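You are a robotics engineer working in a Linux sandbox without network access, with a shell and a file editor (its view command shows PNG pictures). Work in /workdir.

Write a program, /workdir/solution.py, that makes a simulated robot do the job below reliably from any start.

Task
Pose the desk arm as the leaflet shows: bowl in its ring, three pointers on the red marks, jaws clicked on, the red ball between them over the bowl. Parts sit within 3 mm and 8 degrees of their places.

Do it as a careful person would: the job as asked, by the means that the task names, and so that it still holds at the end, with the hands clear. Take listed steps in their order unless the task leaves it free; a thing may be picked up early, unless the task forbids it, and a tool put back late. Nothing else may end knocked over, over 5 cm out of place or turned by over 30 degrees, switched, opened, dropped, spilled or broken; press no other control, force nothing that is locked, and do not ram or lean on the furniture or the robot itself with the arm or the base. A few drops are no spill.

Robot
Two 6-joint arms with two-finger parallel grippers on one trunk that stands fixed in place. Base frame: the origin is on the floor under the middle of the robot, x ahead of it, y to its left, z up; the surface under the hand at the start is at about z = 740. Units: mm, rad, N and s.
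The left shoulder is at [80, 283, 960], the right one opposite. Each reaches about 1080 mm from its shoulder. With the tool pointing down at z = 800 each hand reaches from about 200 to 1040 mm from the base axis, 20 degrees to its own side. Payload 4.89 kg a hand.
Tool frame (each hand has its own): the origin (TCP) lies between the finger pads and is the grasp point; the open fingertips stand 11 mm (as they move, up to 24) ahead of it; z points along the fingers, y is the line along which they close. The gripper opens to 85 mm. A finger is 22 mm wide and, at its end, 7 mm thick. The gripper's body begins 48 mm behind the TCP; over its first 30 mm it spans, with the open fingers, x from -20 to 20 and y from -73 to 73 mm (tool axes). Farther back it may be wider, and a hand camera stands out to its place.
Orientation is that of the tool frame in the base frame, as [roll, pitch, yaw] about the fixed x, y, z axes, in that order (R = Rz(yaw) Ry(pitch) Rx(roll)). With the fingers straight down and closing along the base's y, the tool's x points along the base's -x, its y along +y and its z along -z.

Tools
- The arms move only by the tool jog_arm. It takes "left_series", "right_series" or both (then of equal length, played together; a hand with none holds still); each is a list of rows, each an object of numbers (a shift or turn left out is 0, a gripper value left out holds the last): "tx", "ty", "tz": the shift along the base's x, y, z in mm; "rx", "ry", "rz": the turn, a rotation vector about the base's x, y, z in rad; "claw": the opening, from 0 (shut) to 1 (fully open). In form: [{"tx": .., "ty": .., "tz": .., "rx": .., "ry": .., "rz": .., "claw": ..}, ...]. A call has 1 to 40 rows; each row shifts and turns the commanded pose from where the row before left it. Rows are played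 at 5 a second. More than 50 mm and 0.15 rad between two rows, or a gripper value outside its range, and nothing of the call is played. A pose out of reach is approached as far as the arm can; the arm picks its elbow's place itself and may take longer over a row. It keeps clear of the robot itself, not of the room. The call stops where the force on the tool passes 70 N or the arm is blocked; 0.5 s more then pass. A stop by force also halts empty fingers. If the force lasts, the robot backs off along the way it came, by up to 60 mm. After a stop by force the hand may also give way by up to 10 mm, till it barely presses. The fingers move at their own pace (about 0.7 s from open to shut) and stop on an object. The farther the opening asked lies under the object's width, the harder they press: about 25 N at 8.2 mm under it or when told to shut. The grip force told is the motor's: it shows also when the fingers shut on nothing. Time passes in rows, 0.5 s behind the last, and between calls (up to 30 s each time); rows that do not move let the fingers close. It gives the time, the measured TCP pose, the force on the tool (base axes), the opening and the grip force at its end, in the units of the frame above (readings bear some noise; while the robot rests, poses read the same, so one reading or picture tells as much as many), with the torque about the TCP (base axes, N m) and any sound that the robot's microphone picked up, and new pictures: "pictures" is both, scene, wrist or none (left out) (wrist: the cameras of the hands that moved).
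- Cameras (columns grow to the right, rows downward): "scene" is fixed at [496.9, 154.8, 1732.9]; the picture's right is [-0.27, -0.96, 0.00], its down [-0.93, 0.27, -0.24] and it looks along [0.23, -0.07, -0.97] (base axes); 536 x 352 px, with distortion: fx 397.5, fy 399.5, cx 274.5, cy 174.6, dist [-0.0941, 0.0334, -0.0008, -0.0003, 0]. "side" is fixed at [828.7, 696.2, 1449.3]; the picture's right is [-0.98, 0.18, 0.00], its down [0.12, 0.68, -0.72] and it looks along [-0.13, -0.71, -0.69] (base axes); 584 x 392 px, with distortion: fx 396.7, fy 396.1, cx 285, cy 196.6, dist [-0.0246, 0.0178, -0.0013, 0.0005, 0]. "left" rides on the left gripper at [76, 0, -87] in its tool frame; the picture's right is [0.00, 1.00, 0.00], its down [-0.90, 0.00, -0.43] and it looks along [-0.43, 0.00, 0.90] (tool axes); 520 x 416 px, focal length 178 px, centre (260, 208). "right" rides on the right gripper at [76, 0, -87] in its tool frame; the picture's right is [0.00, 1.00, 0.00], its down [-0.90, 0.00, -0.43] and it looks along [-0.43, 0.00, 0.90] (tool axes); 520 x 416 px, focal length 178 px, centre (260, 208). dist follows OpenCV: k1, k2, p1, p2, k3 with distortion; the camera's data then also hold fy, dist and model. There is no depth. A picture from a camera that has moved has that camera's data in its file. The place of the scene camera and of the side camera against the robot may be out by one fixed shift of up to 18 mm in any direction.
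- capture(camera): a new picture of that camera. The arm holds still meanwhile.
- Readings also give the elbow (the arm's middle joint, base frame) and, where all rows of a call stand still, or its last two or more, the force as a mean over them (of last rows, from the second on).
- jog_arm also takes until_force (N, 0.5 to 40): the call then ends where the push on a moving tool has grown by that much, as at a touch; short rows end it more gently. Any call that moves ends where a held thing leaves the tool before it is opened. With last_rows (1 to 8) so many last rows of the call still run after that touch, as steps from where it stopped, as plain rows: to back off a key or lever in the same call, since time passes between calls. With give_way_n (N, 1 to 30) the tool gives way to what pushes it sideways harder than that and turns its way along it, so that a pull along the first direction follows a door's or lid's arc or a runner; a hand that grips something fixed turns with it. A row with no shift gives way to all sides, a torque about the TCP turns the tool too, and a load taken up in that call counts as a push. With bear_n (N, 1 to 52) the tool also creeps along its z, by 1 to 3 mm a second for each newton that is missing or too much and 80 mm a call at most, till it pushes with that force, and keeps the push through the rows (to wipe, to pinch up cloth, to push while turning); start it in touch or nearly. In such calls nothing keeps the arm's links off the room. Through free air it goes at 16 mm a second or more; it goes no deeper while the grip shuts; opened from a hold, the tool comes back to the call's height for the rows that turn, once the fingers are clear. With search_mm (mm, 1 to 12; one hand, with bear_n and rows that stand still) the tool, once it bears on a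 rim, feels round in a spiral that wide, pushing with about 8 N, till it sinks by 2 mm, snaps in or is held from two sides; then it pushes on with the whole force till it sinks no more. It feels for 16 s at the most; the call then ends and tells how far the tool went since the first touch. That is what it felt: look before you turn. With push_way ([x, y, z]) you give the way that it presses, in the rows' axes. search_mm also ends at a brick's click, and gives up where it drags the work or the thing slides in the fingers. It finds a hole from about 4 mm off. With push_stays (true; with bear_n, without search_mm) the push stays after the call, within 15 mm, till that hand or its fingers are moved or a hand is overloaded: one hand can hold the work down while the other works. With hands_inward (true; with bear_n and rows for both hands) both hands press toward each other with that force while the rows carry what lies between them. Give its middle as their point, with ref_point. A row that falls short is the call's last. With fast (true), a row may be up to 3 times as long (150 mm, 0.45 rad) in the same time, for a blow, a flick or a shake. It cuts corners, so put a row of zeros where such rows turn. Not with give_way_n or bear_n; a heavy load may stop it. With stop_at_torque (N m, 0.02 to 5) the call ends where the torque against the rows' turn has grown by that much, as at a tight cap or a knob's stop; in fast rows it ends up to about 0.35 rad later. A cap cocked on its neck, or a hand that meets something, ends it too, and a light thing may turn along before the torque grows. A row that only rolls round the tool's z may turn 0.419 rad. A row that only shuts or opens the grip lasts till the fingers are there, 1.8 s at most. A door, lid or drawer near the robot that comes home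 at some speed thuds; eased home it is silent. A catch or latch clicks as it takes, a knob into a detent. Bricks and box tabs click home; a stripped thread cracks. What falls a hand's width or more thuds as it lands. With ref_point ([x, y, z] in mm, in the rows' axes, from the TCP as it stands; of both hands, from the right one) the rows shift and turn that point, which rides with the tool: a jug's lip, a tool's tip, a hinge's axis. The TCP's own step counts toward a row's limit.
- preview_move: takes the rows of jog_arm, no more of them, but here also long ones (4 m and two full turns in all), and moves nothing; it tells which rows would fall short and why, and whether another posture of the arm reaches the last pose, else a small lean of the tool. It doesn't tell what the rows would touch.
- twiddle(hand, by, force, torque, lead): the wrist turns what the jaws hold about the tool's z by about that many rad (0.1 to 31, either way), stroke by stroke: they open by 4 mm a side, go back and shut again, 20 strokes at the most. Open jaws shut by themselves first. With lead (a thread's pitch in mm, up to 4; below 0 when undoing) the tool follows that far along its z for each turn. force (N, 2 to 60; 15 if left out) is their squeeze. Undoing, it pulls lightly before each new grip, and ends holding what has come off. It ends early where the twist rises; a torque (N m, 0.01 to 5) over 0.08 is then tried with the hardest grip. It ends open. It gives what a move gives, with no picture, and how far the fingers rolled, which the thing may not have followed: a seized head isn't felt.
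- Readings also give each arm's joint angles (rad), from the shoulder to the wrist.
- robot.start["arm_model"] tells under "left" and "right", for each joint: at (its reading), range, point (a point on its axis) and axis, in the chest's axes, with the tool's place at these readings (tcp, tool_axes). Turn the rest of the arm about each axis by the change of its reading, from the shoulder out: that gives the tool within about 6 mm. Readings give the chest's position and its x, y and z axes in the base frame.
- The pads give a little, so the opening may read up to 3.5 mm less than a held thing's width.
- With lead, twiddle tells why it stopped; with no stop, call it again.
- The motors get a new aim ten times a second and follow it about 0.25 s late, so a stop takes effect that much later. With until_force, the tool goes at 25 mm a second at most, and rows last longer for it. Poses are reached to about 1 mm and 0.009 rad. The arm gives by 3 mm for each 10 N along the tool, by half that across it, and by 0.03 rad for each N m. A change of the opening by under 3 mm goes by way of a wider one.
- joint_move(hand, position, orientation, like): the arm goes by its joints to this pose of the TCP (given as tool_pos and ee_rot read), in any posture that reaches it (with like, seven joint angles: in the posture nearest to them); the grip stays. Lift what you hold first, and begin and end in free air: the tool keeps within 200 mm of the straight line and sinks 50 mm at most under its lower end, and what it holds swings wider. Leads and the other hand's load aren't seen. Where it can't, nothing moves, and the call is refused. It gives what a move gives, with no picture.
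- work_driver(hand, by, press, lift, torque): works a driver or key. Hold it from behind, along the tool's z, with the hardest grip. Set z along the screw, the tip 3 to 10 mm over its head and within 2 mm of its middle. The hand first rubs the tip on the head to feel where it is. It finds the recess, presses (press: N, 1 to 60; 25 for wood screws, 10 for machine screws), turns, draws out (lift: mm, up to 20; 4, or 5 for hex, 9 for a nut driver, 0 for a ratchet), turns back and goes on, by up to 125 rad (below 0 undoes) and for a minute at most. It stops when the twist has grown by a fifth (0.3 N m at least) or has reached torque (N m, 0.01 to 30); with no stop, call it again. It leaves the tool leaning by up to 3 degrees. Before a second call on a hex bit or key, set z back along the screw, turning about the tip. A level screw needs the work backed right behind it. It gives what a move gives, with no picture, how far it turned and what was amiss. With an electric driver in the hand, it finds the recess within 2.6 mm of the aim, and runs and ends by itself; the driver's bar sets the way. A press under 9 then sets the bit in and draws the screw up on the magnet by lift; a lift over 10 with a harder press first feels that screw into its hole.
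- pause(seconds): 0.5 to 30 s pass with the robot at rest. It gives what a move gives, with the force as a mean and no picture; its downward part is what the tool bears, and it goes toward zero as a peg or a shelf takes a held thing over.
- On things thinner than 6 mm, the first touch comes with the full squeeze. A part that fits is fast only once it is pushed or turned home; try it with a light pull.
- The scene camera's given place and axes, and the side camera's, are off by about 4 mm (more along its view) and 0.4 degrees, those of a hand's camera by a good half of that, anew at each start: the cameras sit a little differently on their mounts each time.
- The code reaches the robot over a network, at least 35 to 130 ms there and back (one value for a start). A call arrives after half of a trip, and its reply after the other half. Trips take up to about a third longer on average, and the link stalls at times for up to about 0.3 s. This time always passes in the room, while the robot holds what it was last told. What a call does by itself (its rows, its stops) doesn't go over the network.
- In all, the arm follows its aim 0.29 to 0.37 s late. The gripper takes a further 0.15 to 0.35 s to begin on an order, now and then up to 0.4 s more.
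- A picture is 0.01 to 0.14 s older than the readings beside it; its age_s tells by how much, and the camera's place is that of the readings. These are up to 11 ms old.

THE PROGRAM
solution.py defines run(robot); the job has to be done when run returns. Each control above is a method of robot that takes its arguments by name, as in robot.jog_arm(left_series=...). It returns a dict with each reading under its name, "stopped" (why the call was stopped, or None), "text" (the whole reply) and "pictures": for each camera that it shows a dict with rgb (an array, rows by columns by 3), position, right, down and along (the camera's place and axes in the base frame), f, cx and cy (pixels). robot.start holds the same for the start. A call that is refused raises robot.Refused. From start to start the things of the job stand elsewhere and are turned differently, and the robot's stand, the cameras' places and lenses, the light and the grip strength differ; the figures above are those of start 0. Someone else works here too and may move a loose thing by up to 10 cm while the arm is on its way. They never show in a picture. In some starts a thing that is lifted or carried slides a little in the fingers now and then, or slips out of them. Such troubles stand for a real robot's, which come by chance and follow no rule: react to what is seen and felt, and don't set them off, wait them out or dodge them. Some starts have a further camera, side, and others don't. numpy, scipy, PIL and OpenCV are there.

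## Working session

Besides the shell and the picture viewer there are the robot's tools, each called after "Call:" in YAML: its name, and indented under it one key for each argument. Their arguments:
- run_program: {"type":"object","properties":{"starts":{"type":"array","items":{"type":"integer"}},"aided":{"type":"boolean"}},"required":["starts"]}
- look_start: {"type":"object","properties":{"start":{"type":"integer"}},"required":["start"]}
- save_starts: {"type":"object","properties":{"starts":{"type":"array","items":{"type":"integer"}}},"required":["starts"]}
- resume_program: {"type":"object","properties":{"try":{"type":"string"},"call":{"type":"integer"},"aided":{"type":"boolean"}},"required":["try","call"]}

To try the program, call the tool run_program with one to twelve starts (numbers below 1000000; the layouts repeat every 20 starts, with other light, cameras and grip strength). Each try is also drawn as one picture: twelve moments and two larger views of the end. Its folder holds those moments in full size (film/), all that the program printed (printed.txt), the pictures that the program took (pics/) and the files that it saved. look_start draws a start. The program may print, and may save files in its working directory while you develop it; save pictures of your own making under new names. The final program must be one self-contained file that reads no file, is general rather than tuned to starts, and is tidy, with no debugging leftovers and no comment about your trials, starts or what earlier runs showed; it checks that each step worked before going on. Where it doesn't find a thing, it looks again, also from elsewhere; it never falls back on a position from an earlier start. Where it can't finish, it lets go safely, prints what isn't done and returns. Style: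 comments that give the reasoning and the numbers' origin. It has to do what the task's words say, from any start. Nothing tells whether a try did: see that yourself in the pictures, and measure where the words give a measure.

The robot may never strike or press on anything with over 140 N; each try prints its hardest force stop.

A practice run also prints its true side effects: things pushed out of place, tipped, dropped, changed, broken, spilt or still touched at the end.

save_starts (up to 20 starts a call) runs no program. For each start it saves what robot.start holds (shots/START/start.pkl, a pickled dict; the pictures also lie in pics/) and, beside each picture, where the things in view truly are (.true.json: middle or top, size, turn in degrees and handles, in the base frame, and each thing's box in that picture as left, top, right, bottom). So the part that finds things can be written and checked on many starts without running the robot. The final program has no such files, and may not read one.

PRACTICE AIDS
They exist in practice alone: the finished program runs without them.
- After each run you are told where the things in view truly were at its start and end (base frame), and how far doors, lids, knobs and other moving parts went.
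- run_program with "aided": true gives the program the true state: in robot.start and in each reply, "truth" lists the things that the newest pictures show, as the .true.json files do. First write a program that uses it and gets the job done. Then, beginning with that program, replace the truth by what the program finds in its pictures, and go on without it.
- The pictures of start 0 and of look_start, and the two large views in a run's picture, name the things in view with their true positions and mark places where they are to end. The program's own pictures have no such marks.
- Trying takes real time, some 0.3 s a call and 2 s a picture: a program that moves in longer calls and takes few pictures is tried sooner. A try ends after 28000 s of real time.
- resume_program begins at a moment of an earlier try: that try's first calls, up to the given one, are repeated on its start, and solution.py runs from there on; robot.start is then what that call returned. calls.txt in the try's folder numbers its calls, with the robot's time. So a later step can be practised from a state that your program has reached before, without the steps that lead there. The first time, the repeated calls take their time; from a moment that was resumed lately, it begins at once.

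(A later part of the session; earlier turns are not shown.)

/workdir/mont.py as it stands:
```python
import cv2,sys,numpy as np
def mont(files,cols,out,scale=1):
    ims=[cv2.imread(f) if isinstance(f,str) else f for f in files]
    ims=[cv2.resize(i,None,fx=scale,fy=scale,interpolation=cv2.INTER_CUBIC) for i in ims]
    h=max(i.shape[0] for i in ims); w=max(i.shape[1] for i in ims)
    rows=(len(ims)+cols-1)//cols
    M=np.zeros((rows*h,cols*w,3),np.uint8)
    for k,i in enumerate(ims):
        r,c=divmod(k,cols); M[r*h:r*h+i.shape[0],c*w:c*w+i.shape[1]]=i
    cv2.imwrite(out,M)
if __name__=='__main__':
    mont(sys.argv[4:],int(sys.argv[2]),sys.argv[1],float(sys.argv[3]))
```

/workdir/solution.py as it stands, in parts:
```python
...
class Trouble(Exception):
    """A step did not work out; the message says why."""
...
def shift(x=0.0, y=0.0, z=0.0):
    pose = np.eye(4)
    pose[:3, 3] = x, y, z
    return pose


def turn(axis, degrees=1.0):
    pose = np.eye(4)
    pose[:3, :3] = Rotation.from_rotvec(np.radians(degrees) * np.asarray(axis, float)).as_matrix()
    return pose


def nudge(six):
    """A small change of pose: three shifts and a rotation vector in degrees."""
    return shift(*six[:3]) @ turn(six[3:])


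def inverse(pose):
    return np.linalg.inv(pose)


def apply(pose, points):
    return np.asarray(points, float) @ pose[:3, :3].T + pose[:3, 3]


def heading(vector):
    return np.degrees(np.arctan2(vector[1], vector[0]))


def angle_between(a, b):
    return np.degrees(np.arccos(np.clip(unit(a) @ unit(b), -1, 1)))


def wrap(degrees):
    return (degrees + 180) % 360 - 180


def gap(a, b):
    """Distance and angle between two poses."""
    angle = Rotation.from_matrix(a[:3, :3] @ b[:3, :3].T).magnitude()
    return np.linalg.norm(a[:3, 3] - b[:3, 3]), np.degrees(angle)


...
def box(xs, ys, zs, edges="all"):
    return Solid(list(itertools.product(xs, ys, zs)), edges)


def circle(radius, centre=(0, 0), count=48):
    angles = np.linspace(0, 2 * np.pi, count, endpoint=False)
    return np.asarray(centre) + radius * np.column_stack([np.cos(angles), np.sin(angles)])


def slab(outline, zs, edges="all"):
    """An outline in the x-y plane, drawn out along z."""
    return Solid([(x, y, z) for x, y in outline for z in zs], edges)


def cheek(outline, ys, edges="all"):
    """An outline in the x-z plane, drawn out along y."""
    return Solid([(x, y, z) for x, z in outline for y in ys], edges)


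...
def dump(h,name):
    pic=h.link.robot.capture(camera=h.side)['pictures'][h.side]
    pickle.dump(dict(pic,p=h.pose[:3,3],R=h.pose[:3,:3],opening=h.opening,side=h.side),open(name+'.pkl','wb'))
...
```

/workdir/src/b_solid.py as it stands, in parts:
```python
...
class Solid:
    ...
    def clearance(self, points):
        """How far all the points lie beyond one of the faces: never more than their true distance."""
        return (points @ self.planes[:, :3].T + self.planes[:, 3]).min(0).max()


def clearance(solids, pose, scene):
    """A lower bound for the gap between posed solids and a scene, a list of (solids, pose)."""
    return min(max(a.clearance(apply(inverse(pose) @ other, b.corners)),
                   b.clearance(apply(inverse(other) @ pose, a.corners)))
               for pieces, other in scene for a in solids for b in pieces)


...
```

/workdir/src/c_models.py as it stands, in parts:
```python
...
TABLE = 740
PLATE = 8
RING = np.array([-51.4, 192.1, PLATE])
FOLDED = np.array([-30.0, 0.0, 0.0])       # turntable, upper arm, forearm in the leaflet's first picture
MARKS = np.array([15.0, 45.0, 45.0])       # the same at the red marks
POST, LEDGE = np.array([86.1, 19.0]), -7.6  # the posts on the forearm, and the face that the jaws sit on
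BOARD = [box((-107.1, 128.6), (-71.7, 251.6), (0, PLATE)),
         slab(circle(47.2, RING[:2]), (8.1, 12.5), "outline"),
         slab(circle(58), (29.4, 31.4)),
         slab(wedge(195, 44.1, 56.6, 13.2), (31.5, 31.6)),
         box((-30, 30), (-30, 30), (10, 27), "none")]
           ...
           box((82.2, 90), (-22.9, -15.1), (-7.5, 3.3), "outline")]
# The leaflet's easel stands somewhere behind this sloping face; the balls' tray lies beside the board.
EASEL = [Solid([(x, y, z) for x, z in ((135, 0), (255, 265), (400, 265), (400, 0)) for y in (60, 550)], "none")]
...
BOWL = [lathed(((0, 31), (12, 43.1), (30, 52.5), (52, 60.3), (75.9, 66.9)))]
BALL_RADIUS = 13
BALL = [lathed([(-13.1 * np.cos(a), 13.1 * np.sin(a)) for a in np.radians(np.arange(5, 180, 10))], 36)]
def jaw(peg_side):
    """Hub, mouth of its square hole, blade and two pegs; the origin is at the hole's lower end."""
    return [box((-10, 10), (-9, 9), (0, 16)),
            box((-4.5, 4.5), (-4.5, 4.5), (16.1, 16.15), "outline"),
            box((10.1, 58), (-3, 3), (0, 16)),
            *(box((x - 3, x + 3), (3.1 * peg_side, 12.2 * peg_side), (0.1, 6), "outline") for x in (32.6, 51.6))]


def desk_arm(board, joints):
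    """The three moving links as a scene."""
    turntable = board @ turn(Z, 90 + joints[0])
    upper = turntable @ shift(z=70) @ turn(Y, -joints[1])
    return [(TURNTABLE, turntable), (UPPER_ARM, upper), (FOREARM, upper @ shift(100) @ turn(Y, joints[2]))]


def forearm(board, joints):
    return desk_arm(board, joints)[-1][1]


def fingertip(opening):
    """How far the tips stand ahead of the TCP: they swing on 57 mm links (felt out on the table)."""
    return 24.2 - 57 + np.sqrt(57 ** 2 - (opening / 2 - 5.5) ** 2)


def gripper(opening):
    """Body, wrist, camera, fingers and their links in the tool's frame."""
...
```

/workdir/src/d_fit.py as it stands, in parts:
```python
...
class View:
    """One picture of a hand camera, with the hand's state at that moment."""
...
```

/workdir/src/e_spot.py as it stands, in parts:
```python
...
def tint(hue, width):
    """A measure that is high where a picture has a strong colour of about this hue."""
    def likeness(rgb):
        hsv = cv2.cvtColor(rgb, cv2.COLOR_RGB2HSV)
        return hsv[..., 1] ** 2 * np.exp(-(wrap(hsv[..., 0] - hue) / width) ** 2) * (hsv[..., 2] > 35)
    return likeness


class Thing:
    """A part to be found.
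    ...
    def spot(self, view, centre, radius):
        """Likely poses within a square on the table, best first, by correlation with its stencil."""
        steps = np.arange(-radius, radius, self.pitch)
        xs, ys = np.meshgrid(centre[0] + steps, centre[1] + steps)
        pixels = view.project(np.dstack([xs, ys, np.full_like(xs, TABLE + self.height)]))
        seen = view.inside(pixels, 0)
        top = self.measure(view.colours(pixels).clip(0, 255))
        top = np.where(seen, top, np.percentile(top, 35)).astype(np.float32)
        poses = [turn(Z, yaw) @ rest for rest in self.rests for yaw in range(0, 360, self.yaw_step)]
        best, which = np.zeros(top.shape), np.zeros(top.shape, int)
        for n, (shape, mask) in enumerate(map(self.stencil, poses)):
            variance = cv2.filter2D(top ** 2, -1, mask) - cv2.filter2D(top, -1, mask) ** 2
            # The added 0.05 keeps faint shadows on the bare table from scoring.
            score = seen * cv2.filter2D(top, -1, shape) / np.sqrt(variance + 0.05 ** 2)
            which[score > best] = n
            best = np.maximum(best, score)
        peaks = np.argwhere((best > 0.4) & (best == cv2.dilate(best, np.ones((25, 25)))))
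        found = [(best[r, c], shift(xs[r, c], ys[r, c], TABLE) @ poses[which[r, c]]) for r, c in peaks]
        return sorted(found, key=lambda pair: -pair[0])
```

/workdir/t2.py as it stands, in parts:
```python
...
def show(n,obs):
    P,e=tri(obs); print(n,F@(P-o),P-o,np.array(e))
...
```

```bash
cd /workdir; cat > src/f_hand.py <<'EOF'
# ---------------------------------------------------------------- the robot's hands

DOWN = turn(Y, 180)            # fingers down, closing along y, the camera on the robot's side
CAMERA = (76, 0, -87)          # the hand camera in the tool frame
FULL_OPENING = 85
SHIFTS, TURNS = ("tx", "ty", "tz"), ("rx", "ry", "rz")


def tool_pose(point, yaw=0.0, lean=0.0):
    """Fingers down at a point, the camera looking along yaw; lean tips the fingers that way too."""
    return shift(*point) @ turn(Z, yaw) @ turn(Y, -lean) @ DOWN


def pinch(point, width, yaw=0.0, lean=0.0):
    """The tool pose whose fingertips end at a point when they hold something of this width."""
    return tool_pose(point, yaw, lean) @ shift(z=-fingertip(width))


def viewpoint(target, yaw, lean, distance):
    """The tool pose whose camera is `distance` from the target and has it clear of the fingers."""
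    return tool_pose(target, yaw, lean) @ shift(z=-distance) @ shift(*np.negative(CAMERA))


class Link:
    """The robot and its latest readings; not every reply brings all of them."""

    def __init__(self, robot):
        self.robot, self.readings, self.heard = robot, dict(robot.start), ""

    def call(self, control, **arguments):
        try:
            reply = getattr(self.robot, control)(**arguments)
        except self.robot.Refused as refusal:
            raise Trouble(f"{control} was refused: {refusal}") from None
        self.readings.update(reply)
        self.heard += "".join(line for line in reply["text"].splitlines() if line.startswith("heard"))
        return reply


class Hand:
    def __init__(self, link, side):
        self.link, self.side = link, side
        self.sign = 1 if side == "left" else -1
        self.mount = np.zeros(6)       # the camera's calibration, shared with all its views
        self.board = None              # where this hand finds the board; the hands differ by a millimetre

    def reading(self, name):
        return np.array(self.link.readings[f"{self.side}_{name}"], float)

    @property
    def pose(self):
        pose = shift(*self.reading("tool_pos"))
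        pose[:3, :3] = Rotation.from_euler("xyz", self.reading("ee_rot")).as_matrix()
        return pose

    @property
    def opening(self):
        return float(self.reading("opening"))

    def roll(self, pose):
        """The turn about the vertical, counted without passing the wrist's stop behind the hand."""
        middle = -20 * self.sign
        (a, b), (c, d) = (pose @ inverse(DOWN))[:2, :2]
        return middle + wrap(heading((a + d, c - b)) - middle)

    def rows(self, poses, step, degrees):
        """Rows of at most `step` mm and `degrees` that go straight from pose to pose."""
        rows = []
        for start, goal in zip([self.pose, *poses], poses):
            roll = self.roll(goal) - self.roll(start)
            tilt = Rotation.from_matrix((turn(Z, -roll) @ goal @ inverse(start))[:3, :3]).as_rotvec()
            way = goal[:3, 3] - start[:3, 3]
            count = 1 + int(max(np.linalg.norm(way) / step, (abs(roll) + np.degrees(np.linalg.norm(tilt))) / degrees))
            stages = [Rotation.from_rotvec(Z * np.radians(roll) * t) * Rotation.from_rotvec(tilt * t)
                      for t in np.linspace(0, 1, count + 1)]
            rows += [dict(zip(SHIFTS + TURNS, map(float, np.r_[way / count, (b * a.inv()).as_rotvec()])))
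                     for a, b in zip(stages, stages[1:])]
        return rows

    def play(self, rows, **options):
        """Play rows, and two still ones so that the readings settle. Returns why it stopped, if it did."""
        rows = rows + [{}, {}]
        for first in range(0, len(rows), 40):
            reply = self.link.call("jog_arm", **{f"{self.side}_series": rows[first:first + 40]}, **options)
            if reply["stopped"]:
                return reply["stopped"]
        return None

    def move(self, *poses, step=40, **options):
        stopped = self.play(self.rows(poses, step, 7.5), **options)
        distance, angle = gap(self.pose, poses[-1])
        if stopped or distance > 12 or angle > 5:
            raise Trouble(f"the {self.side} hand ended {distance:.0f} mm from its aim: {stopped or 'out of reach'}")

    def slide(self, way, **options):
        """One small shift. Returns why it stopped, if it did."""
        return self.play([dict(zip(SHIFTS, map(float, way)))], **options)

    def settle(self, pose, within=0.4):
        """Take out the millimetre or so that friction in the robot's joints leaves after a move."""
        for _ in range(5):
            miss = pose[:3, 3] - self.pose[:3, 3]
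            if np.linalg.norm(miss) < within:
                return
            self.slide(0.7 * miss)

    def route(self, goal):
        """Up, across and down. The raised desk arm is 171 mm high, and the fingers end 24 mm under the TCP."""
        return [shift(z=max(0, TABLE + 225 - pose[2, 3])) @ pose for pose in (self.pose, goal)] + [goal]

    def reaches(self, *poses):
        reply = self.link.call("preview_move", **{f"{self.side}_series": self.rows(poses, 400, 60)})
        return "every row is in reach" in reply["text"]

    def grip(self, opening):
        """Open to this width, or with 0 squeeze. Returns the width that the fingers stopped at."""
        self.play([{"claw": opening / FULL_OPENING}])
        return self.opening

    def force(self):
        """The force on the resting tool as a mean, since one reading has 0.5 N of noise."""
        self.play([{}] * 4)
        return self.reading("force")

    def look(self):
        picture = self.link.call("capture", camera=self.side)["pictures"][self.side]
        return View(picture, self.pose, self.opening, self.mount)

    def park(self):
        self.move(*self.route(tool_pose((340, 560 * self.sign, TABLE + 290))))


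EOF
cat > src/g_job.py <<'EOF'
# ---------------------------------------------------------------- what is known of the bench

GOOD_FIT = 0.68                # a right fit finds 0.8 to 1 of its edge points, a wrong one under 0.55
WIDE = (12, 8, 6, 4, 3, 2, 2)  # search reaches for a rough guess
# Camera yaw and lean for a close look at a part, in the order of choice.
LOOKS = ((0, 30), (-90, 0), (0, 0), (60, 30), (-90, 30), (90, 0), (-45, 15), (150, 0), (-150, 0))


class Bench:
    """The board, the desk arm and the loose parts, and the ways of looking at them."""

    def __init__(self, robot):
        self.link = Link(robot)
        self.left, self.right = Hand(self.link, "left"), Hand(self.link, "right")
        self.hand = self.left
        self.joints = FOLDED.copy()
        self.bowl = Thing("bowl", BOWL, tint(225, 20), (1,), 70, pitch=3)
        self.orange = Thing("orange jaw", jaw(-1), tint(22, 12), (1, 0, 1, 0, 0), 16, yaw_step=6)
        self.white = Thing("white jaw", jaw(1), paleness, (1, 0, 1, -0.2, -0.2), 16, yaw_step=6)
        self.ball = Thing("red ball", BALL, tint(355, 12), (1,), 17, rests=[shift(z=BALL_RADIUS)])

    @property
    def board(self):
        return self.hand.board

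    def place(self, thing):
        """Where a part belongs, as the desk arm stands now."""
        if thing is self.bowl:
            return self.board @ shift(*RING)
        ledge = forearm(self.board, self.joints) @ shift(POST[0], 0, LEDGE)
        if thing is self.ball:
            # It rests on four peg corners, 6 mm up and 9.4 mm from the middle between them.
            return ledge @ shift(42.1, 0, 6 + np.sqrt(BALL_RADIUS ** 2 - 9.4 ** 2))
        return ledge @ shift(y=POST[1] if thing is self.orange else -POST[1])

    def parts(self, but=None):
        things = (self.bowl, self.orange, self.white, self.ball)
        return [(thing.solids, thing.pose) for thing in things if thing.pose is not None and thing is not but]

    def scene(self, but=None):
        return [(BOARD, self.board)] + desk_arm(self.board, self.joints) + self.parts(but)

    def clear(self, poses, opening, margin, but=None):
        """Whether the gripper keeps this margin to everything known at all these poses."""
        solids, obstacles = gripper(opening), self.scene(but) + [(SURROUNDINGS, self.board)]
        return all(clearance(solids, pose, obstacles) > margin for pose in poses)

    def look_at(self, target, distance, ways, count):
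        """Pictures of a point from the first `count` ways (yaw and lean on the board) that are free."""
        hand, views = self.hand, []
        for yaw, lean in ways:
            pose = viewpoint(target, heading(self.board[:, 0]) + yaw, lean, distance)
            descent = [shift(z=z) @ pose for z in (0, 35, 70, 110)]
            if len(views) < count and self.clear(descent, hand.opening, 15) and hand.reaches(*hand.route(pose)):
                hand.move(*hand.route(pose))
                views.append(hand.look())
        return views

    def overviews(self, y):
        """Pictures of the table from high up, one by one; each shows about 550 by 1100 mm of it."""
        for x, aside, lean in ((610, 0, 8), (520, -120, 0), (760, 100, 20), (640, 250, 8), (640, -250, 8)):
            route = self.hand.route(viewpoint((x, y + aside, TABLE), 0, lean, 480))
            if self.hand.reaches(*route):
                self.hand.move(*route)
                yield self.hand.look()

    def use(self, hand):
        """Work with this hand from now on; the other one waits out of the way."""
        if hand is not self.hand:
            self.hand.park()
            other, self.hand = self.hand, hand
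        else:
            other = None
        if hand.board is None:
            hand.grip(40)
            guesses = itertools.chain([other.board] if other and other.board is not None else [], self.board_guesses())
            if not any(map(self.calibrate, guesses)):
                hand.board = None
                raise Trouble("the board was not found")

    def board_guesses(self):
        stencil = BOARD[:2] + [slab(circle(41, RING[:2]), (12, 13))]
        plate = Thing("board", stencil, paleness, (1, 0.2, 1), PLATE, yaw_step=3, pitch=4)
        for view in self.overviews(-30):
            for guess in plate.spot(view, (700, -50), 480)[:3]:
                numbers, share = fit([view], lambda n: [(BOARD, guess @ shift(n[0], n[1]) @ turn(Z, n[2]))],
                                     (0, 0, 0), (10, 10, 3), desk_arm(guess, self.joints))
                if share > 0.55:
                    yield guess @ shift(*numbers[:2]) @ turn(Z, numbers[2])

    def calibrate(self, guess):
        """Fit the camera's mount, the board and the joints together. Views from all round part the
        mount's sideways error from the board's place; upright and leaning ones its depth from the height."""
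        self.hand.board = guess
        middle = apply(guess, (10, 90, 40))
        views = [view for distance, ways in ((250, [(0, 0), (0, 12)]), (190, [(-30, 40), (-10, 35), (10, 30)]),
                                             (200, [(-110, 5), (-80, 10), (-60, 20)]),
                                             (200, [(110, 5), (80, 10), (60, 20)]), (190, [(45, 35), (20, 35)]))
                 for view in self.look_at(middle, distance, ways, 1)]
        if len(views) < 3:
            return False

        def scene(numbers):
            board = guess @ shift(*numbers[6:9]) @ turn(Z, numbers[9])
            return [(BOARD, board)] + desk_arm(board, numbers[10:])

        numbers, share = fit(views, scene, np.r_[np.zeros(10), self.joints], [4] * 3 + [0.5] * 3 + [8, 8, 1, 2, 3, 3, 3],
                             self.parts(), WIDE, lambda view, numbers: view.given @ nudge(numbers[:6]))
        if share > GOOD_FIT:
            self.hand.mount[:], self.hand.board, self.joints = numbers[:6], scene(numbers)[0][1], numbers[10:]
        return share > GOOD_FIT

    def read_joints(self, views, spread=5, reaches=WIDE):
        hiding = [(BOARD, self.board)] + self.parts()
        joints, share = fit(views, lambda n: desk_arm(self.board, n), self.joints, [spread] * 3, hiding, reaches)
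        if share < 0.6:
            raise Trouble("the desk arm was not made out")
        self.joints = joints

    def measure_joints(self):
        """The shoulder and elbow show best from the dials' side, the turntable from above."""
        middle = apply(forearm(self.board, self.joints), (10, 0, 0))
        across = self.joints[0]
        self.read_joints(self.look_at(middle, 180, [(across + d, lean) for lean in (50, 35) for d in (0, -25, 25)], 1)
                         + self.look_at(middle, 170, [(across + d, lean) for lean in (0, 15) for d in (-90, 0)], 1))

    def fit_thing(self, thing, views, guess, spread, reaches=(8, 5, 3, 2, 2)):
        """The pose of a part near a guess, free by `spread` along and about its own axes, and the fit's share."""
        numbers, share = fit(views, lambda n: [(thing.solids, guess @ nudge(n))], np.zeros(6), spread,
                             self.scene(but=thing), reaches)
        return guess @ nudge(numbers), share

    def examine(self, thing, guess):
        """Two close looks at where a part is thought to be. Sets its pose, and tells whether it is there."""
        thing.pose = guess
        middle = apply(guess, np.vstack([solid.corners for solid in thing.solids]).mean(0))
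        views = self.look_at(middle, 240 if thing is self.bowl else 140, LOOKS, 2)
        spread = {self.bowl: (6, 6, 4, 2, 2, 0.01), self.ball: (6, 6, 6, 0.01, 0.01, 0.01)}.get(thing, (6, 6, 4, 3, 3, 6))
        spotted = (pose for view in views[::-1] for pose in thing.spot(view, middle, 160)[:2])
        for start in itertools.chain([guess], spotted) if len(views) == 2 else ():
            pose, share = self.fit_thing(thing, views, start, spread)
            if share > GOOD_FIT:
                thing.pose = pose
                return True
        thing.pose = None
        return False

    def find(self, thing):
        """Look where a part was last, then over the whole table."""
        if thing.pose is not None and self.examine(thing, thing.pose):
            return
        centre = apply(self.board, (-60, -100 if thing is self.bowl else 250, 0))
        for view in self.overviews(centre[1]):
            guesses = [pose for pose in thing.spot(view, centre, 400) if apply(inverse(self.board), pose[:3, 3])[0] < 260]
            if any(self.examine(thing, guess) for guess in guesses[:2]):
                return
        raise Trouble(f"the {thing.name} was not found")


# ---------------------------------------------------------------- the job

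class Job(Bench):
    def __init__(self, robot):
        super().__init__(robot)
        self.held = None           # the part in the fingers
        self.in_hand = np.eye(4)   # its pose in the tool frame

    def still_there(self, thing):
        """Someone may have moved the part since it was found."""
        pose, share = self.fit_thing(thing, [self.hand.look()], thing.pose, (1, 1, 0.3, 0.1, 0.1, 1), (4, 2, 2))
        return share > 0.55 and gap(pose, thing.pose)[0] < 2.5

    def pick(self, thing, grips, opening, width):
        """Take a part with the first of the grips (tool poses on it) that is free and in reach."""
        hand = self.hand
        for grip in grips:
            down = thing.pose @ grip
            above = down @ shift(z=-45)
            if self.clear([down, above, shift(z=50) @ above], opening, 0.5, but=thing) and hand.reaches(*hand.route(above), down):
                break
        else:
            raise Trouble(f"there is no room to take hold of the {thing.name}")
        hand.grip(opening)
        hand.move(*hand.route(above))
        if not self.still_there(thing):
            raise Trouble(f"the {thing.name} has moved")
        hand.move(down, step=5, until_force=4)
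        if not self.still_there(thing):
            raise Trouble(f"the {thing.name} has moved")
        hand.settle(down)
        if abs(hand.grip(0) - width) > 2.5:
            raise Trouble(f"the fingers shut to {hand.opening:.0f} mm on the {thing.name}")
        self.held, self.in_hand = thing, inverse(hand.pose) @ thing.pose

    def check_hold(self):
        """Measure how the part sits in the fingers: it may have slid along the pads or swung between them."""
        thing, view = self.held, self.hand.look()
        pads = self.hand.pose @ shift(z=16)
        spread = (4, 1, 4, 4, 8, 3) if thing is self.bowl else (4, 0.5, 4, 0.5, 8, 0.5)

        def pose(numbers):
            return pads @ nudge(numbers) @ shift(z=-16) @ self.in_hand

        for swing in (0, 10, -10, 22, -22):
            numbers, share = fit([view], lambda n: [(thing.solids, pose(n))], (0, 0, 0, 0, swing, 0), spread,
                                 self.scene(but=thing), WIDE[1:])
            if share > GOOD_FIT:
                thing.pose = pose(numbers)
                self.in_hand = inverse(self.hand.pose) @ thing.pose
                return view
        raise Trouble(f"the {thing.name} does not sit right in the fingers")

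    def holding_at(self, pose):
        """The tool pose that puts the held part at this pose."""
        return pose @ inverse(self.in_hand)

    def carry(self, *poses):
        self.hand.move(*map(self.holding_at, poses), step=25)

    def release(self, opening):
        hand = self.hand
        if self.held:
            self.held.pose, self.held = hand.pose @ self.in_hand, None
        hand.grip(opening)
        hand.move(hand.pose @ shift(z=-50), step=10)

    def move_bowl(self):
        """Pinch the rim, with the fingers along the wall's 12 degree slope, and go round the board's front."""
        self.use(self.right)
        hand, bowl = self.hand, self.bowl
        bowl.pose = shift(*bowl.pose[:3, 3])
        rim = shift(-63.5, 0, 69) @ turn(Y, -12) @ turn(Z, 90) @ DOWN
        self.pick(bowl, [turn(Z, side) @ rim for side in (0, 30, -30, 60, -60)], 30, 3)
        x, y, z = apply(inverse(self.board), bowl.pose[:3, 3])
        near = np.hypot(x - RING[0], y - RING[1]) < 90
        way = [(x, y)] + ([] if near else [(min(x, -140), y), (-140, RING[1])]) + [RING[:2]]
        self.carry(*(shift(*apply(self.board, (x, y, 30))) for x, y in way))
        for height in (10, 3):
            self.check_hold()
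            upright = shift(*self.place(bowl)[:3, 3]) @ turn(Z, heading(bowl.pose[:, 0]))
            self.carry(shift(z=height) @ upright)
        hand.settle(self.holding_at(shift(z=height) @ upright))
        self.lower(self.holding_at(upright), 4, 3)
        self.release(20)

    def lower(self, pose, beyond, force):
        """Go down through a pose in small steps, keeping over it, till a touch. Returns the height left."""
        hand, free = self.hand, self.hand.force()[2]
        while (miss := pose[:3, 3] - hand.pose[:3, 3])[2] < beyond:
            step = np.clip(-miss[2] / 3, 0.5, 1.5)
            if hand.slide([*0.6 * miss[:2], -step]):
                raise Trouble("the part left the fingers")
            if hand.reading("force")[2] - free > force - 1 and hand.force()[2] - free > force:
                break
        return hand.pose[2, 3] - pose[2, 3]

    def bowl_placed(self):
        self.find(self.bowl)
        return gap(self.bowl.pose, self.place(self.bowl))[0] < 1.8 and angle_between(self.bowl.pose[:3, 2], Z) < 3

    def arm_posed(self):
        self.use(self.left)
        self.measure_joints()
        return np.abs(self.joints - MARKS).max() < 0.6

    def pose_arm(self):
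        """Hold the forearm's block and lead it along the joints' arcs, one joint after the other.

        Pinched fore and aft, the block can't swing between the pads. With the jaws on there is no room
        for that, but a pinch from the sides does for a small correction.
        """
        hand = self.hand
        stages = [np.where(done, MARKS, self.joints) for done in ((0, 1, 0), (0, 1, 1), (1, 1, 1))]
        grips = [(pinch((54.1, -lean / 8, -5.5 + lean / 5), 35, -90, lean), 42, 35) for lean in (0, 12, 24, 30)]
        grips += [(pinch((52, 0, -5), 52, 0, lean), 62, 52) for lean in (0, 20)]
        for grip, opening, width in grips:
            poses = [forearm(self.board, joints) @ grip for joints in [self.joints] + stages]
            above = poses[0] @ shift(z=-45)
            spare = [pose @ shift(z=d) for pose in poses for d in (-60, 0)]
            if self.clear([above, poses[0]], opening, 0.5) and hand.reaches(*hand.route(above), *spare):
                break
        else:
            raise Trouble("there is no way to take hold of the forearm")
        hand.grip(opening)
        hand.move(*hand.route(above))
        hand.settle(above)
        hand.move(poses[0], step=5, until_force=3)
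        hand.settle(poses[0])
        if abs(hand.grip(0) - width) > 3:
            raise Trouble(f"the fingers shut to {hand.opening:.0f} mm on the forearm")
        for stage, within in zip(stages, (0.8, 0.8, 0.2)):
            self.lead(stage, within)
        self.release(opening)

    def lead(self, goal, within):
        """The pads give, so the links lag by a few degrees: look after every 16 and make up for it."""
        hand = self.hand
        for _ in range(9):
            miss = goal - self.joints
            largest = np.abs(miss).max()
            if largest < within:
                return
            hold = inverse(forearm(self.board, self.joints)) @ hand.pose
            path = self.joints + np.outer(np.linspace(0, min(1, 16 / largest), 2 + int(min(largest, 16) / 2))[1:], miss)
            hand.move(*(forearm(self.board, joints) @ hold for joints in path), until_force=35)
            self.joints = path[-1]
            self.read_joints([hand.look()])

    def jaw_placed(self, jaw):
        self.find(jaw)
        distance, angle = gap(jaw.pose, self.place(jaw))
        return distance < 2 and angle < 5

    def bring(self, thing, goal):
        """Carry a part low to the bowl's far side, and only there up to the goal and across."""
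        beyond = apply(self.board, (*1.55 * RING[:2], 45))
        station = shift(*beyond - goal[:3, 3]) @ goal
        self.carry(shift(z=45) @ thing.pose, station, shift(z=goal[2, 3] - beyond[2]) @ station, goal)

    def mount_jaw(self, jaw):
        hand = self.hand
        self.pick(jaw, [pinch((2, 0, 3), 18, 180)], 30, 18)
        self.bring(jaw, shift(z=20) @ self.place(jaw))
        for offset in ((0, 0), (0.8, 0), (-0.8, 0), (0, 0.8), (0, -0.8), (1.6, 0), (-1.6, 0)):
            self.check_hold()
            seat = self.place(jaw) @ shift(*offset)
            self.carry(shift(z=15) @ seat)
            self.link.heard = ""
            height = self.lower(self.holding_at(seat), 2.5, 2.5)
            if "snap" in self.link.heard or height < 3:
                break
            self.carry(shift(z=16) @ seat)
        self.release(25)

    def ball_placed(self):
        self.find(self.ball)
        return gap(self.ball.pose, self.place(self.ball))[0] < 2.5

    def lay_ball(self):
        hand, ball = self.hand, self.ball
        ball.pose = shift(*ball.pose[:3, 3])
        self.pick(ball, [pinch((0, 0, -7), 26, yaw) for yaw in (0, -45, 45, -90, 90)], 38, 26)
        facing = self.place(ball) @ tool_pose((0, 0, 0), -90)

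        def over(height):
            return shift(z=height) @ facing @ shift(*-self.in_hand[:3, 3]) @ self.in_hand

        self.bring(ball, over(25))
        self.check_hold()
        self.carry(over(5))
        self.lower(self.holding_at(over(0)), 0, 1.5)
        self.release(33)

    def let_go(self):
        hand = self.hand
        self.held = None
        hand.grip(min(FULL_OPENING, hand.opening + 7))
        hand.play(hand.rows([hand.pose @ shift(z=-50)], 10, 7.5))

    def steps(self):
        return [("the bowl into its ring", self.bowl_placed, self.move_bowl),
                ("the pointers onto the red marks", self.arm_posed, self.pose_arm),
                ("the orange jaw onto its post", lambda: self.jaw_placed(self.orange), lambda: self.mount_jaw(self.orange)),
                ("the white jaw onto its post", lambda: self.jaw_placed(self.white), lambda: self.mount_jaw(self.white)),
                ("the pointers onto the red marks", self.arm_posed, self.pose_arm),
                ("the red ball onto the pegs", self.ball_placed, self.lay_ball)]

    def achieve(self, check, act):
        for _ in range(5):
            try:
                if check():
                    return True
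                act()
            except Trouble as trouble:
                print("Trouble:", trouble)
                self.let_go()
        return False


def run(robot):
    job = Job(robot)
    job.use(job.right)
    for name, check, act in job.steps():
        if not job.achieve(check, act):
            print("Not done:", name)
            break
    job.hand.park()
EOF
python3 - <<'EOF'
p='/workdir/src/c_models.py'; s=open(p).read()
a=s.index("# The leaflet's easel"); b=s.index('BOWL = ')
s=s[:a]+'''# To keep clear of: the table, the balls' tray with the yellow and the green one, and a sloping face
# behind which the leaflet's easel stands.
SURROUNDINGS = [box((-900, 900), (-900, 900), (-50, 0), "none"), box((78, 122), (285, 435), (0, 4), "none"),
                *(slab(circle(13, (100, y), 12), (4, 31), "none") for y in (310, 410)),
                cheek(((135, 0), (255, 265), (400, 265), (400, 0)), (60, 550), "none")]

'''+s[b:]
open(p,'w').write(s)
p='/workdir/src/e_spot.py'; s=open(p).read()
s=s.replace('''        found = [(best[r, c], shift(xs[r, c], ys[r, c], TABLE) @ poses[which[r, c]]) for r, c in peaks]
        return sorted(found, key=lambda pair: -pair[0])
''','''        peaks = peaks[np.argsort(-best[tuple(peaks.T)])]
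        return [shift(xs[r, c], ys[r, c], TABLE) @ poses[which[r, c]] for r, c in peaks]
''')
open(p,'w').write(s)
EOF
cat > src/dbg.py <<'EOF'


# ================= development only
import pickle, sys, time, traceback
np.set_printoptions(precision=2, suppress=True, linewidth=200)
_S = dict(n=0, truth={}, t0=time.time(), calls=0, job=None)
def _p(P): return f"{P[:3,3]} rpy {Rotation.from_matrix(P[:3,:3]).as_euler('xyz',True).round(1)}"
def _log(*a): print(f"[{_S['calls']} t{_S['job'].link.readings.get('time',0):.0f}]", *a)
_call = Link.call
def _c(self, control, **k):
    r = _call(self, control, **k); _S['calls'] += 1
    for t in r.get('truth') or []: _S['truth'][t['name']] = t
    h = [l for l in r['text'].splitlines() if 'heard' in l]
    if r['stopped'] or h: _log('   ', control, r['stopped'], h)
    return r
Link.call = _c
def _look(self):
    pic = self.link.call("capture", camera=self.side)["pictures"][self.side]
    v = View(pic, self.pose, self.opening, self.mount); v.n = _S['n']; _S['n'] += 1
    pickle.dump(dict({k: pic[k] for k in ('rgb','position','right','down','along','f','cx','cy')}, p=self.pose[:3,3], R=self.pose[:3,:3], opening=self.opening, side=self.side, mount=self.mount.copy(),
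        board=self.board, joints=_S['job'].joints.copy()), open(f'v{v.n:03d}.pkl', 'wb'))
    return v
Hand.look = _look
_fit = fit
def fit(views, scene, guess, *a, **k):
    n, q = _fit(views, scene, guess, *a, **k); who = sys._getframe(1).f_code.co_name; who2 = sys._getframe(2).f_code.co_name
    tj = [_S['truth'].get(x, {}).get('now') for x in ('arm turntable', 'upper arm link', 'forearm link')]
    _log('  fit', who2, who, [v.n for v in views], n, f'{q:.2f}', tj if _S['truth'] and who in ('read_joints', 'calibrate') else '')
    return n, q
def _wrap(cls, name, show=None):
    f = getattr(cls, name)
    def g(self, *a, **k):
        r = f(self, *a, **k)
        _log(name, *[x.name for x in a if isinstance(x, Thing)], r if isinstance(r, (bool, np.bool_, float)) else '', show(self, *a) if show else '')
        return r
    setattr(cls, name, g)
def _rel(j, t): return '' if t.pose is None else _p(t.pose) + ' | rel ' + _p(inverse(j.place(t)) @ t.pose)
_wrap(Bench, 'calibrate', lambda j, *a: _p(j.board))
_wrap(Bench, 'examine', lambda j, t, *a: _rel(j, t))
_wrap(Job, 'pick', lambda j, *a: f"{_p(j.in_hand)} op {j.hand.opening}")
_wrap(Job, 'check_hold', lambda j: f"{_p(j.in_hand)} op {j.hand.opening}")
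_wrap(Job, 'lower', lambda j, p, *a: f"{j.hand.pose[:3,3]-p[:3,3]} F {j.hand.reading('force')}")
_wrap(Job, 'lead', lambda j, *a: f"{j.joints} F {j.hand.reading('force')} M {j.hand.reading('moment')}")
_wrap(Job, 'release')
_init = Bench.__init__
def _i(self, robot): _S['job'] = self; _init(self, robot)
Bench.__init__ = _i
_run = run
def run(robot):
    try: _run(robot)
    except Exception: print(traceback.format_exc())
    print('real', round(time.time() - _S['t0']), 'cpu', round(time.process_time()), 'pics', _S['n'], 'calls', _S['calls'])
EOF
cat > build.sh <<'EOF'
#!/bin/bash
cd /workdir; cat src/{a_head,b_solid,c_models,d_fit,e_spot,f_hand,g_job}.py > solution.py
[ "$1" = final ] || cat src/dbg.py $2 >> solution.py
python3 -c "import solution" && wc -l solution.py
EOF
chmod +x build.sh; printf '\n' >> src/d_fit.py; tail -c 200 src/d_fit.py | cat -A | tail -4; ./build.sh
python3 - <<'EOF'
exec(open('/workdir/dev.py').read())
B=shift(700,0,740)
for j in (FOLDED,MARKS):
  for lean in (0,12,24,30):
    g=forearm(B,j)@pinch((54.1, -lean / 8, -5.5 + lean / 5), 35, -90, lean)
    print(j,lean,[round(clearance(gripper(42),g,[s]),1) for s in desk_arm(B,j)+[(BOWL,B@shift(*RING)),(SURROUNDINGS,B)]])
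  for lean in (0,20):
    g=forearm(B,j)@pinch((52, 0, -5), 52, 0, lean); print('side',[round(clearance(gripper(62),g,[s]),1) for s in desk_arm(B,j)+[(BOWL,B@shift(*RING)),(SURROUNDINGS,B)]])
EOF
```

```text
    return numbers, hits.sum() / max(len(hits), 20)$
$
$
$
1010 solution.py
[-30.   0.   0.] 0 [np.float64(76.0), np.float64(5.4), np.float64(3.0), np.float64(53.8), np.float64(55.9)]
[-30.   0.   0.] 12 [np.float64(75.5), np.float64(3.5), np.float64(3.0), np.float64(50.1), np.float64(59.2)]
[-30.   0.   0.] 24 [np.float64(75.1), np.float64(-1.3), np.float64(2.4), np.float64(44.2), np.float64(60.6)]
[-30.   0.   0.] 30 [np.float64(74.8), np.float64(-3.9), np.float64(3.4), np.float64(34.1), np.float64(61.3)]
side [np.float64(87.6), np.float64(11.0), np.float64(5.0), np.float64(23.9), np.float64(38.4)]
side [np.float64(36.9), np.float64(2.8), np.float64(5.0), np.float64(14.1), np.float64(47.3)]
[15. 45. 45.] 0 [np.float64(86.9), np.float64(5.1), np.float64(3.0), np.float64(52.2), np.float64(136.1)]
[15. 45. 45.] 12 [np.float64(86.9), np.float64(3.5), np.float64(3.0), np.float64(52.3), np.float64(136.2)]
[15. 45. 45.] 24 [np.float64(87.0), np.float64(-1.3), np.float64(2.4), np.float64(52.4), np.float64(136.3)]
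[15. 45. 45.] 30 [np.float64(84.7), np.float64(-3.9), np.float64(3.4), np.float64(52.6), np.float64(136.5)]
side [np.float64(92.6), np.float64(11.0), np.float64(5.0), np.float64(54.0), np.float64(137.9)]
side [np.float64(98.1), np.float64(2.8), np.float64(5.0), np.float64(54.1), np.float64(134.0)]
```

```bash
cd /workdir; python3 - <<'EOF'
exec(open('/workdir/dev.py').read())
B=shift(700,0,740)
for k in (4,3.5,3):
  for lean in (12,24,30):
    g=forearm(B,MARKS)@pinch((54.1, -lean / k, -5.5 + lean / 5), 35, -90, lean)
    print(k,lean,[round(float(clearance(gripper(42),g,[s])),1) for s in desk_arm(B,MARKS)])
EOF
sed -i 's|-lean / 8, -5.5|-lean / 3.5, -5.5|' src/g_job.py; ./build.sh
```

```text
4 12 [86.9, 3.2, 1.5]
4 24 [87.0, 1.3, 0.9]
4 30 [82.8, -0.2, 2.2]
3.5 12 [86.9, 3.1, 1.1]
3.5 24 [86.9, 0.9, 0.6]
3.5 30 [82.3, -0.2, 1.7]
3 12 [86.9, 3.0, 0.5]
3 24 [86.4, 0.5, 0.1]
3 30 [81.6, -0.9, 1.0]
1010 solution.py
```

Call:
run_program:
  starts: [7]
  aided: true

```text
start 7: the program ran to its end; ended at 679 s after 411 calls; force stops 0; side effects: none; picture: runs/009_start7/film.png
truly, at the start (base frame, mm): target bowl middle [720.0, -208.0, 778.0], turned 168.0 degrees; red trial ball middle [765.0, 355.0, 758.0], turned 90.0 degrees; orange jaw middle [536.0, 304.0, 748.0], turned 122.0 degrees; white jaw middle [655.0, 357.0, 748.0], turned 112.0 degrees; arm turntable middle [664.0, -5.0, 794.0], turned to -30.0 degrees (shut -60.0, open 75.0); upper arm link middle [701.0, 59.0, 810.0], turned to -0.0 degrees (shut -5.0, open 100.0); green trial ball middle [765.0, 405.0, 758.0], turned 90.0 degrees; yellow trial ball middle [765.0, 305.0, 758.0], turned 90.0 degrees; green bus lead middle [653.0, 650.0, 743.0]; forearm link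 middle [742.0, 129.0, 809.0], turned to 0.0 degrees (shut -20.0, open 90.0); green bus plug middle [754.0, 624.0, 747.0], turned -90.0 degrees; green bus plug middle [754.0, 676.0, 747.0], turned -90.0 degrees; leaflet middle [959.0, 293.0, 873.0], turned -96.0 degrees
truly, at the end (base frame, mm): target bowl middle [613.0, 188.0, 786.0], turned 167.0 degrees; red trial ball middle [614.0, 188.0, 887.0], turned 105.0 degrees; orange jaw middle [602.0, 165.0, 880.0], turned 135.0 degrees; white jaw middle [636.0, 173.0, 880.0], turned 135.0 degrees; green bus lead middle [653.0, 650.0, 743.0]
truly, parts that move: arm turntable turns from -60 (shut) to 75 (open) degrees: -30 at the start, -30.2 to 15.5 on the way, 14.8 at the end; upper arm link turns from -5 (shut) to 100 (open) degrees: -0 at the start, -0 to 45.5 on the way, 44.6 at the end; forearm link turns from -20 (shut) to 90 (open) degrees: 0 at the start, -0.8 to 46.7 on the way, 45.4 at the end
 pick white jaw  [-2.2   0.33 27.17] rpy [179.8   0.3   0.1] op 18.0
[294 t495]   fit g check_hold [72] [ 0.81 -0.1  -0.03 -0.03  0.97  0.13] 0.87 
[294 t495] check_hold  [-1.2   0.23 27.17] rpy [179.8   1.2   0.2] op 18.0
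[318 t530]     jog_arm None ['heard: snap']
[322 t537] lower -1.9820248964533675 [ 0.13  0.24 -1.98] F [-1.5 10.1  4. ]
[324 t541] release  
[330 t549]   fit examine fit_thing [73, 74] [-0.69  0.52  0.22 -0.25  1.91  0.07] 0.94 
[330 t549] examine white jaw True [642.03 150.3  872.25] rpy [ -0.4   1.1 105.3] | rel [-0.43  0.26 -1.77] rpy [-0.4  1.7  0.2]
[336 t558]   fit measure_joints read_joints [75, 76] [15.13 45.63 46.69] 0.80 [15.2, 45.5, 46.7]
[351 t586] lead  [15.13 45.63 46.69] F [-0.7 -0.1  0.6] M [ 0.    0.23 -0.18]
[353 t587]   fit lead read_joints [77] [15.24 45.65 46.98] 0.72 [15.2, 45.5, 46.6]
[355 t589]   fit lead read_joints [78] [15.37 45.76 46.9 ] 0.73 [15.2, 45.5, 46.3]
[357 t590]   fit lead read_joints [79] [15.16 45.54 46.31] 0.75 [15.2, 45.4, 45.9]
[359 t592]   fit lead read_joints [80] [15.16 45.28 45.97] 0.78 [15.1, 45.2, 45.7]
[361 t594]   fit lead read_joints [81] [15.06 45.07 45.23] 0.77 [15.1, 45.1, 45.4]
[361 t594] lead  [15.06 45.07 45.23] F [ 3.9 -8.   0.7] M [-0.15 -0.31  0.06]
[363 t596]   fit lead read_joints [82] [15.03 44.98 45.17] 0.77 [15.1, 44.9, 45.3]
[363 t596] lead  [15.03 44.98 45.17] F [ 1.4 -6.9 -0.7] M [ 0.   -0.95  0.03]
[365 t601] release  
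[371 t612]   fit measure_joints read_joints [83, 84] [14.96 45.02 45.28] 0.83 [15.0, 44.7, 45.2]
[380 t626]   fit examine fit_thing [86, 87] [0.49 0.09 4.5  0.   0.   0.  ] 1.00 
[380 t626] examine red ball True [764.58 354.89 757.5 ] rpy [0. 0. 0.] | rel [ 123.79 -189.53 -128.96] rpy [   0.2    0.1 -104.9]
[384 t634]   fit still_there fit_thing [88] [-0.27 -0.11  0.03 -0.    0.   -0.01] 1.00 
[386 t637]   fit still_there fit_thing [89] [-0.78 -0.1  -0.08 -0.    0.   -0.  ] 1.00 
[392 t645] pick red ball  [-0.16 -0.28 16.8 ] rpy [-179.9    0.3  180. ] op 26.0
[394 t651]   fit g check_hold [90] [ 0.3   0.2   0.61 -0.    0.64 -0.  ] 0.97 
[394 t651] check_hold  [ 0.15 -0.08 17.41] rpy [-179.9   -0.4  180. ] op 26.0
[402 t663] lower -0.12616972266516768 [ 0.46  0.03 -0.13] F [ 0.6 -1.1  0.5]
[404 t667] release  
[410 t675]   fit examine fit_thing [91, 92] [ 0.33  0.56  0.73  0.   -0.    0.  ] 0.87 
[410 t675] examine red ball True [613.89 187.61 887.61] rpy [-0.3  0.3 15. ] | rel [ 0.43 -0.81  0.6 ] rpy [ -0.    0.3 -89.9]
real 642 cpu 47 pics 93 calls 411
```

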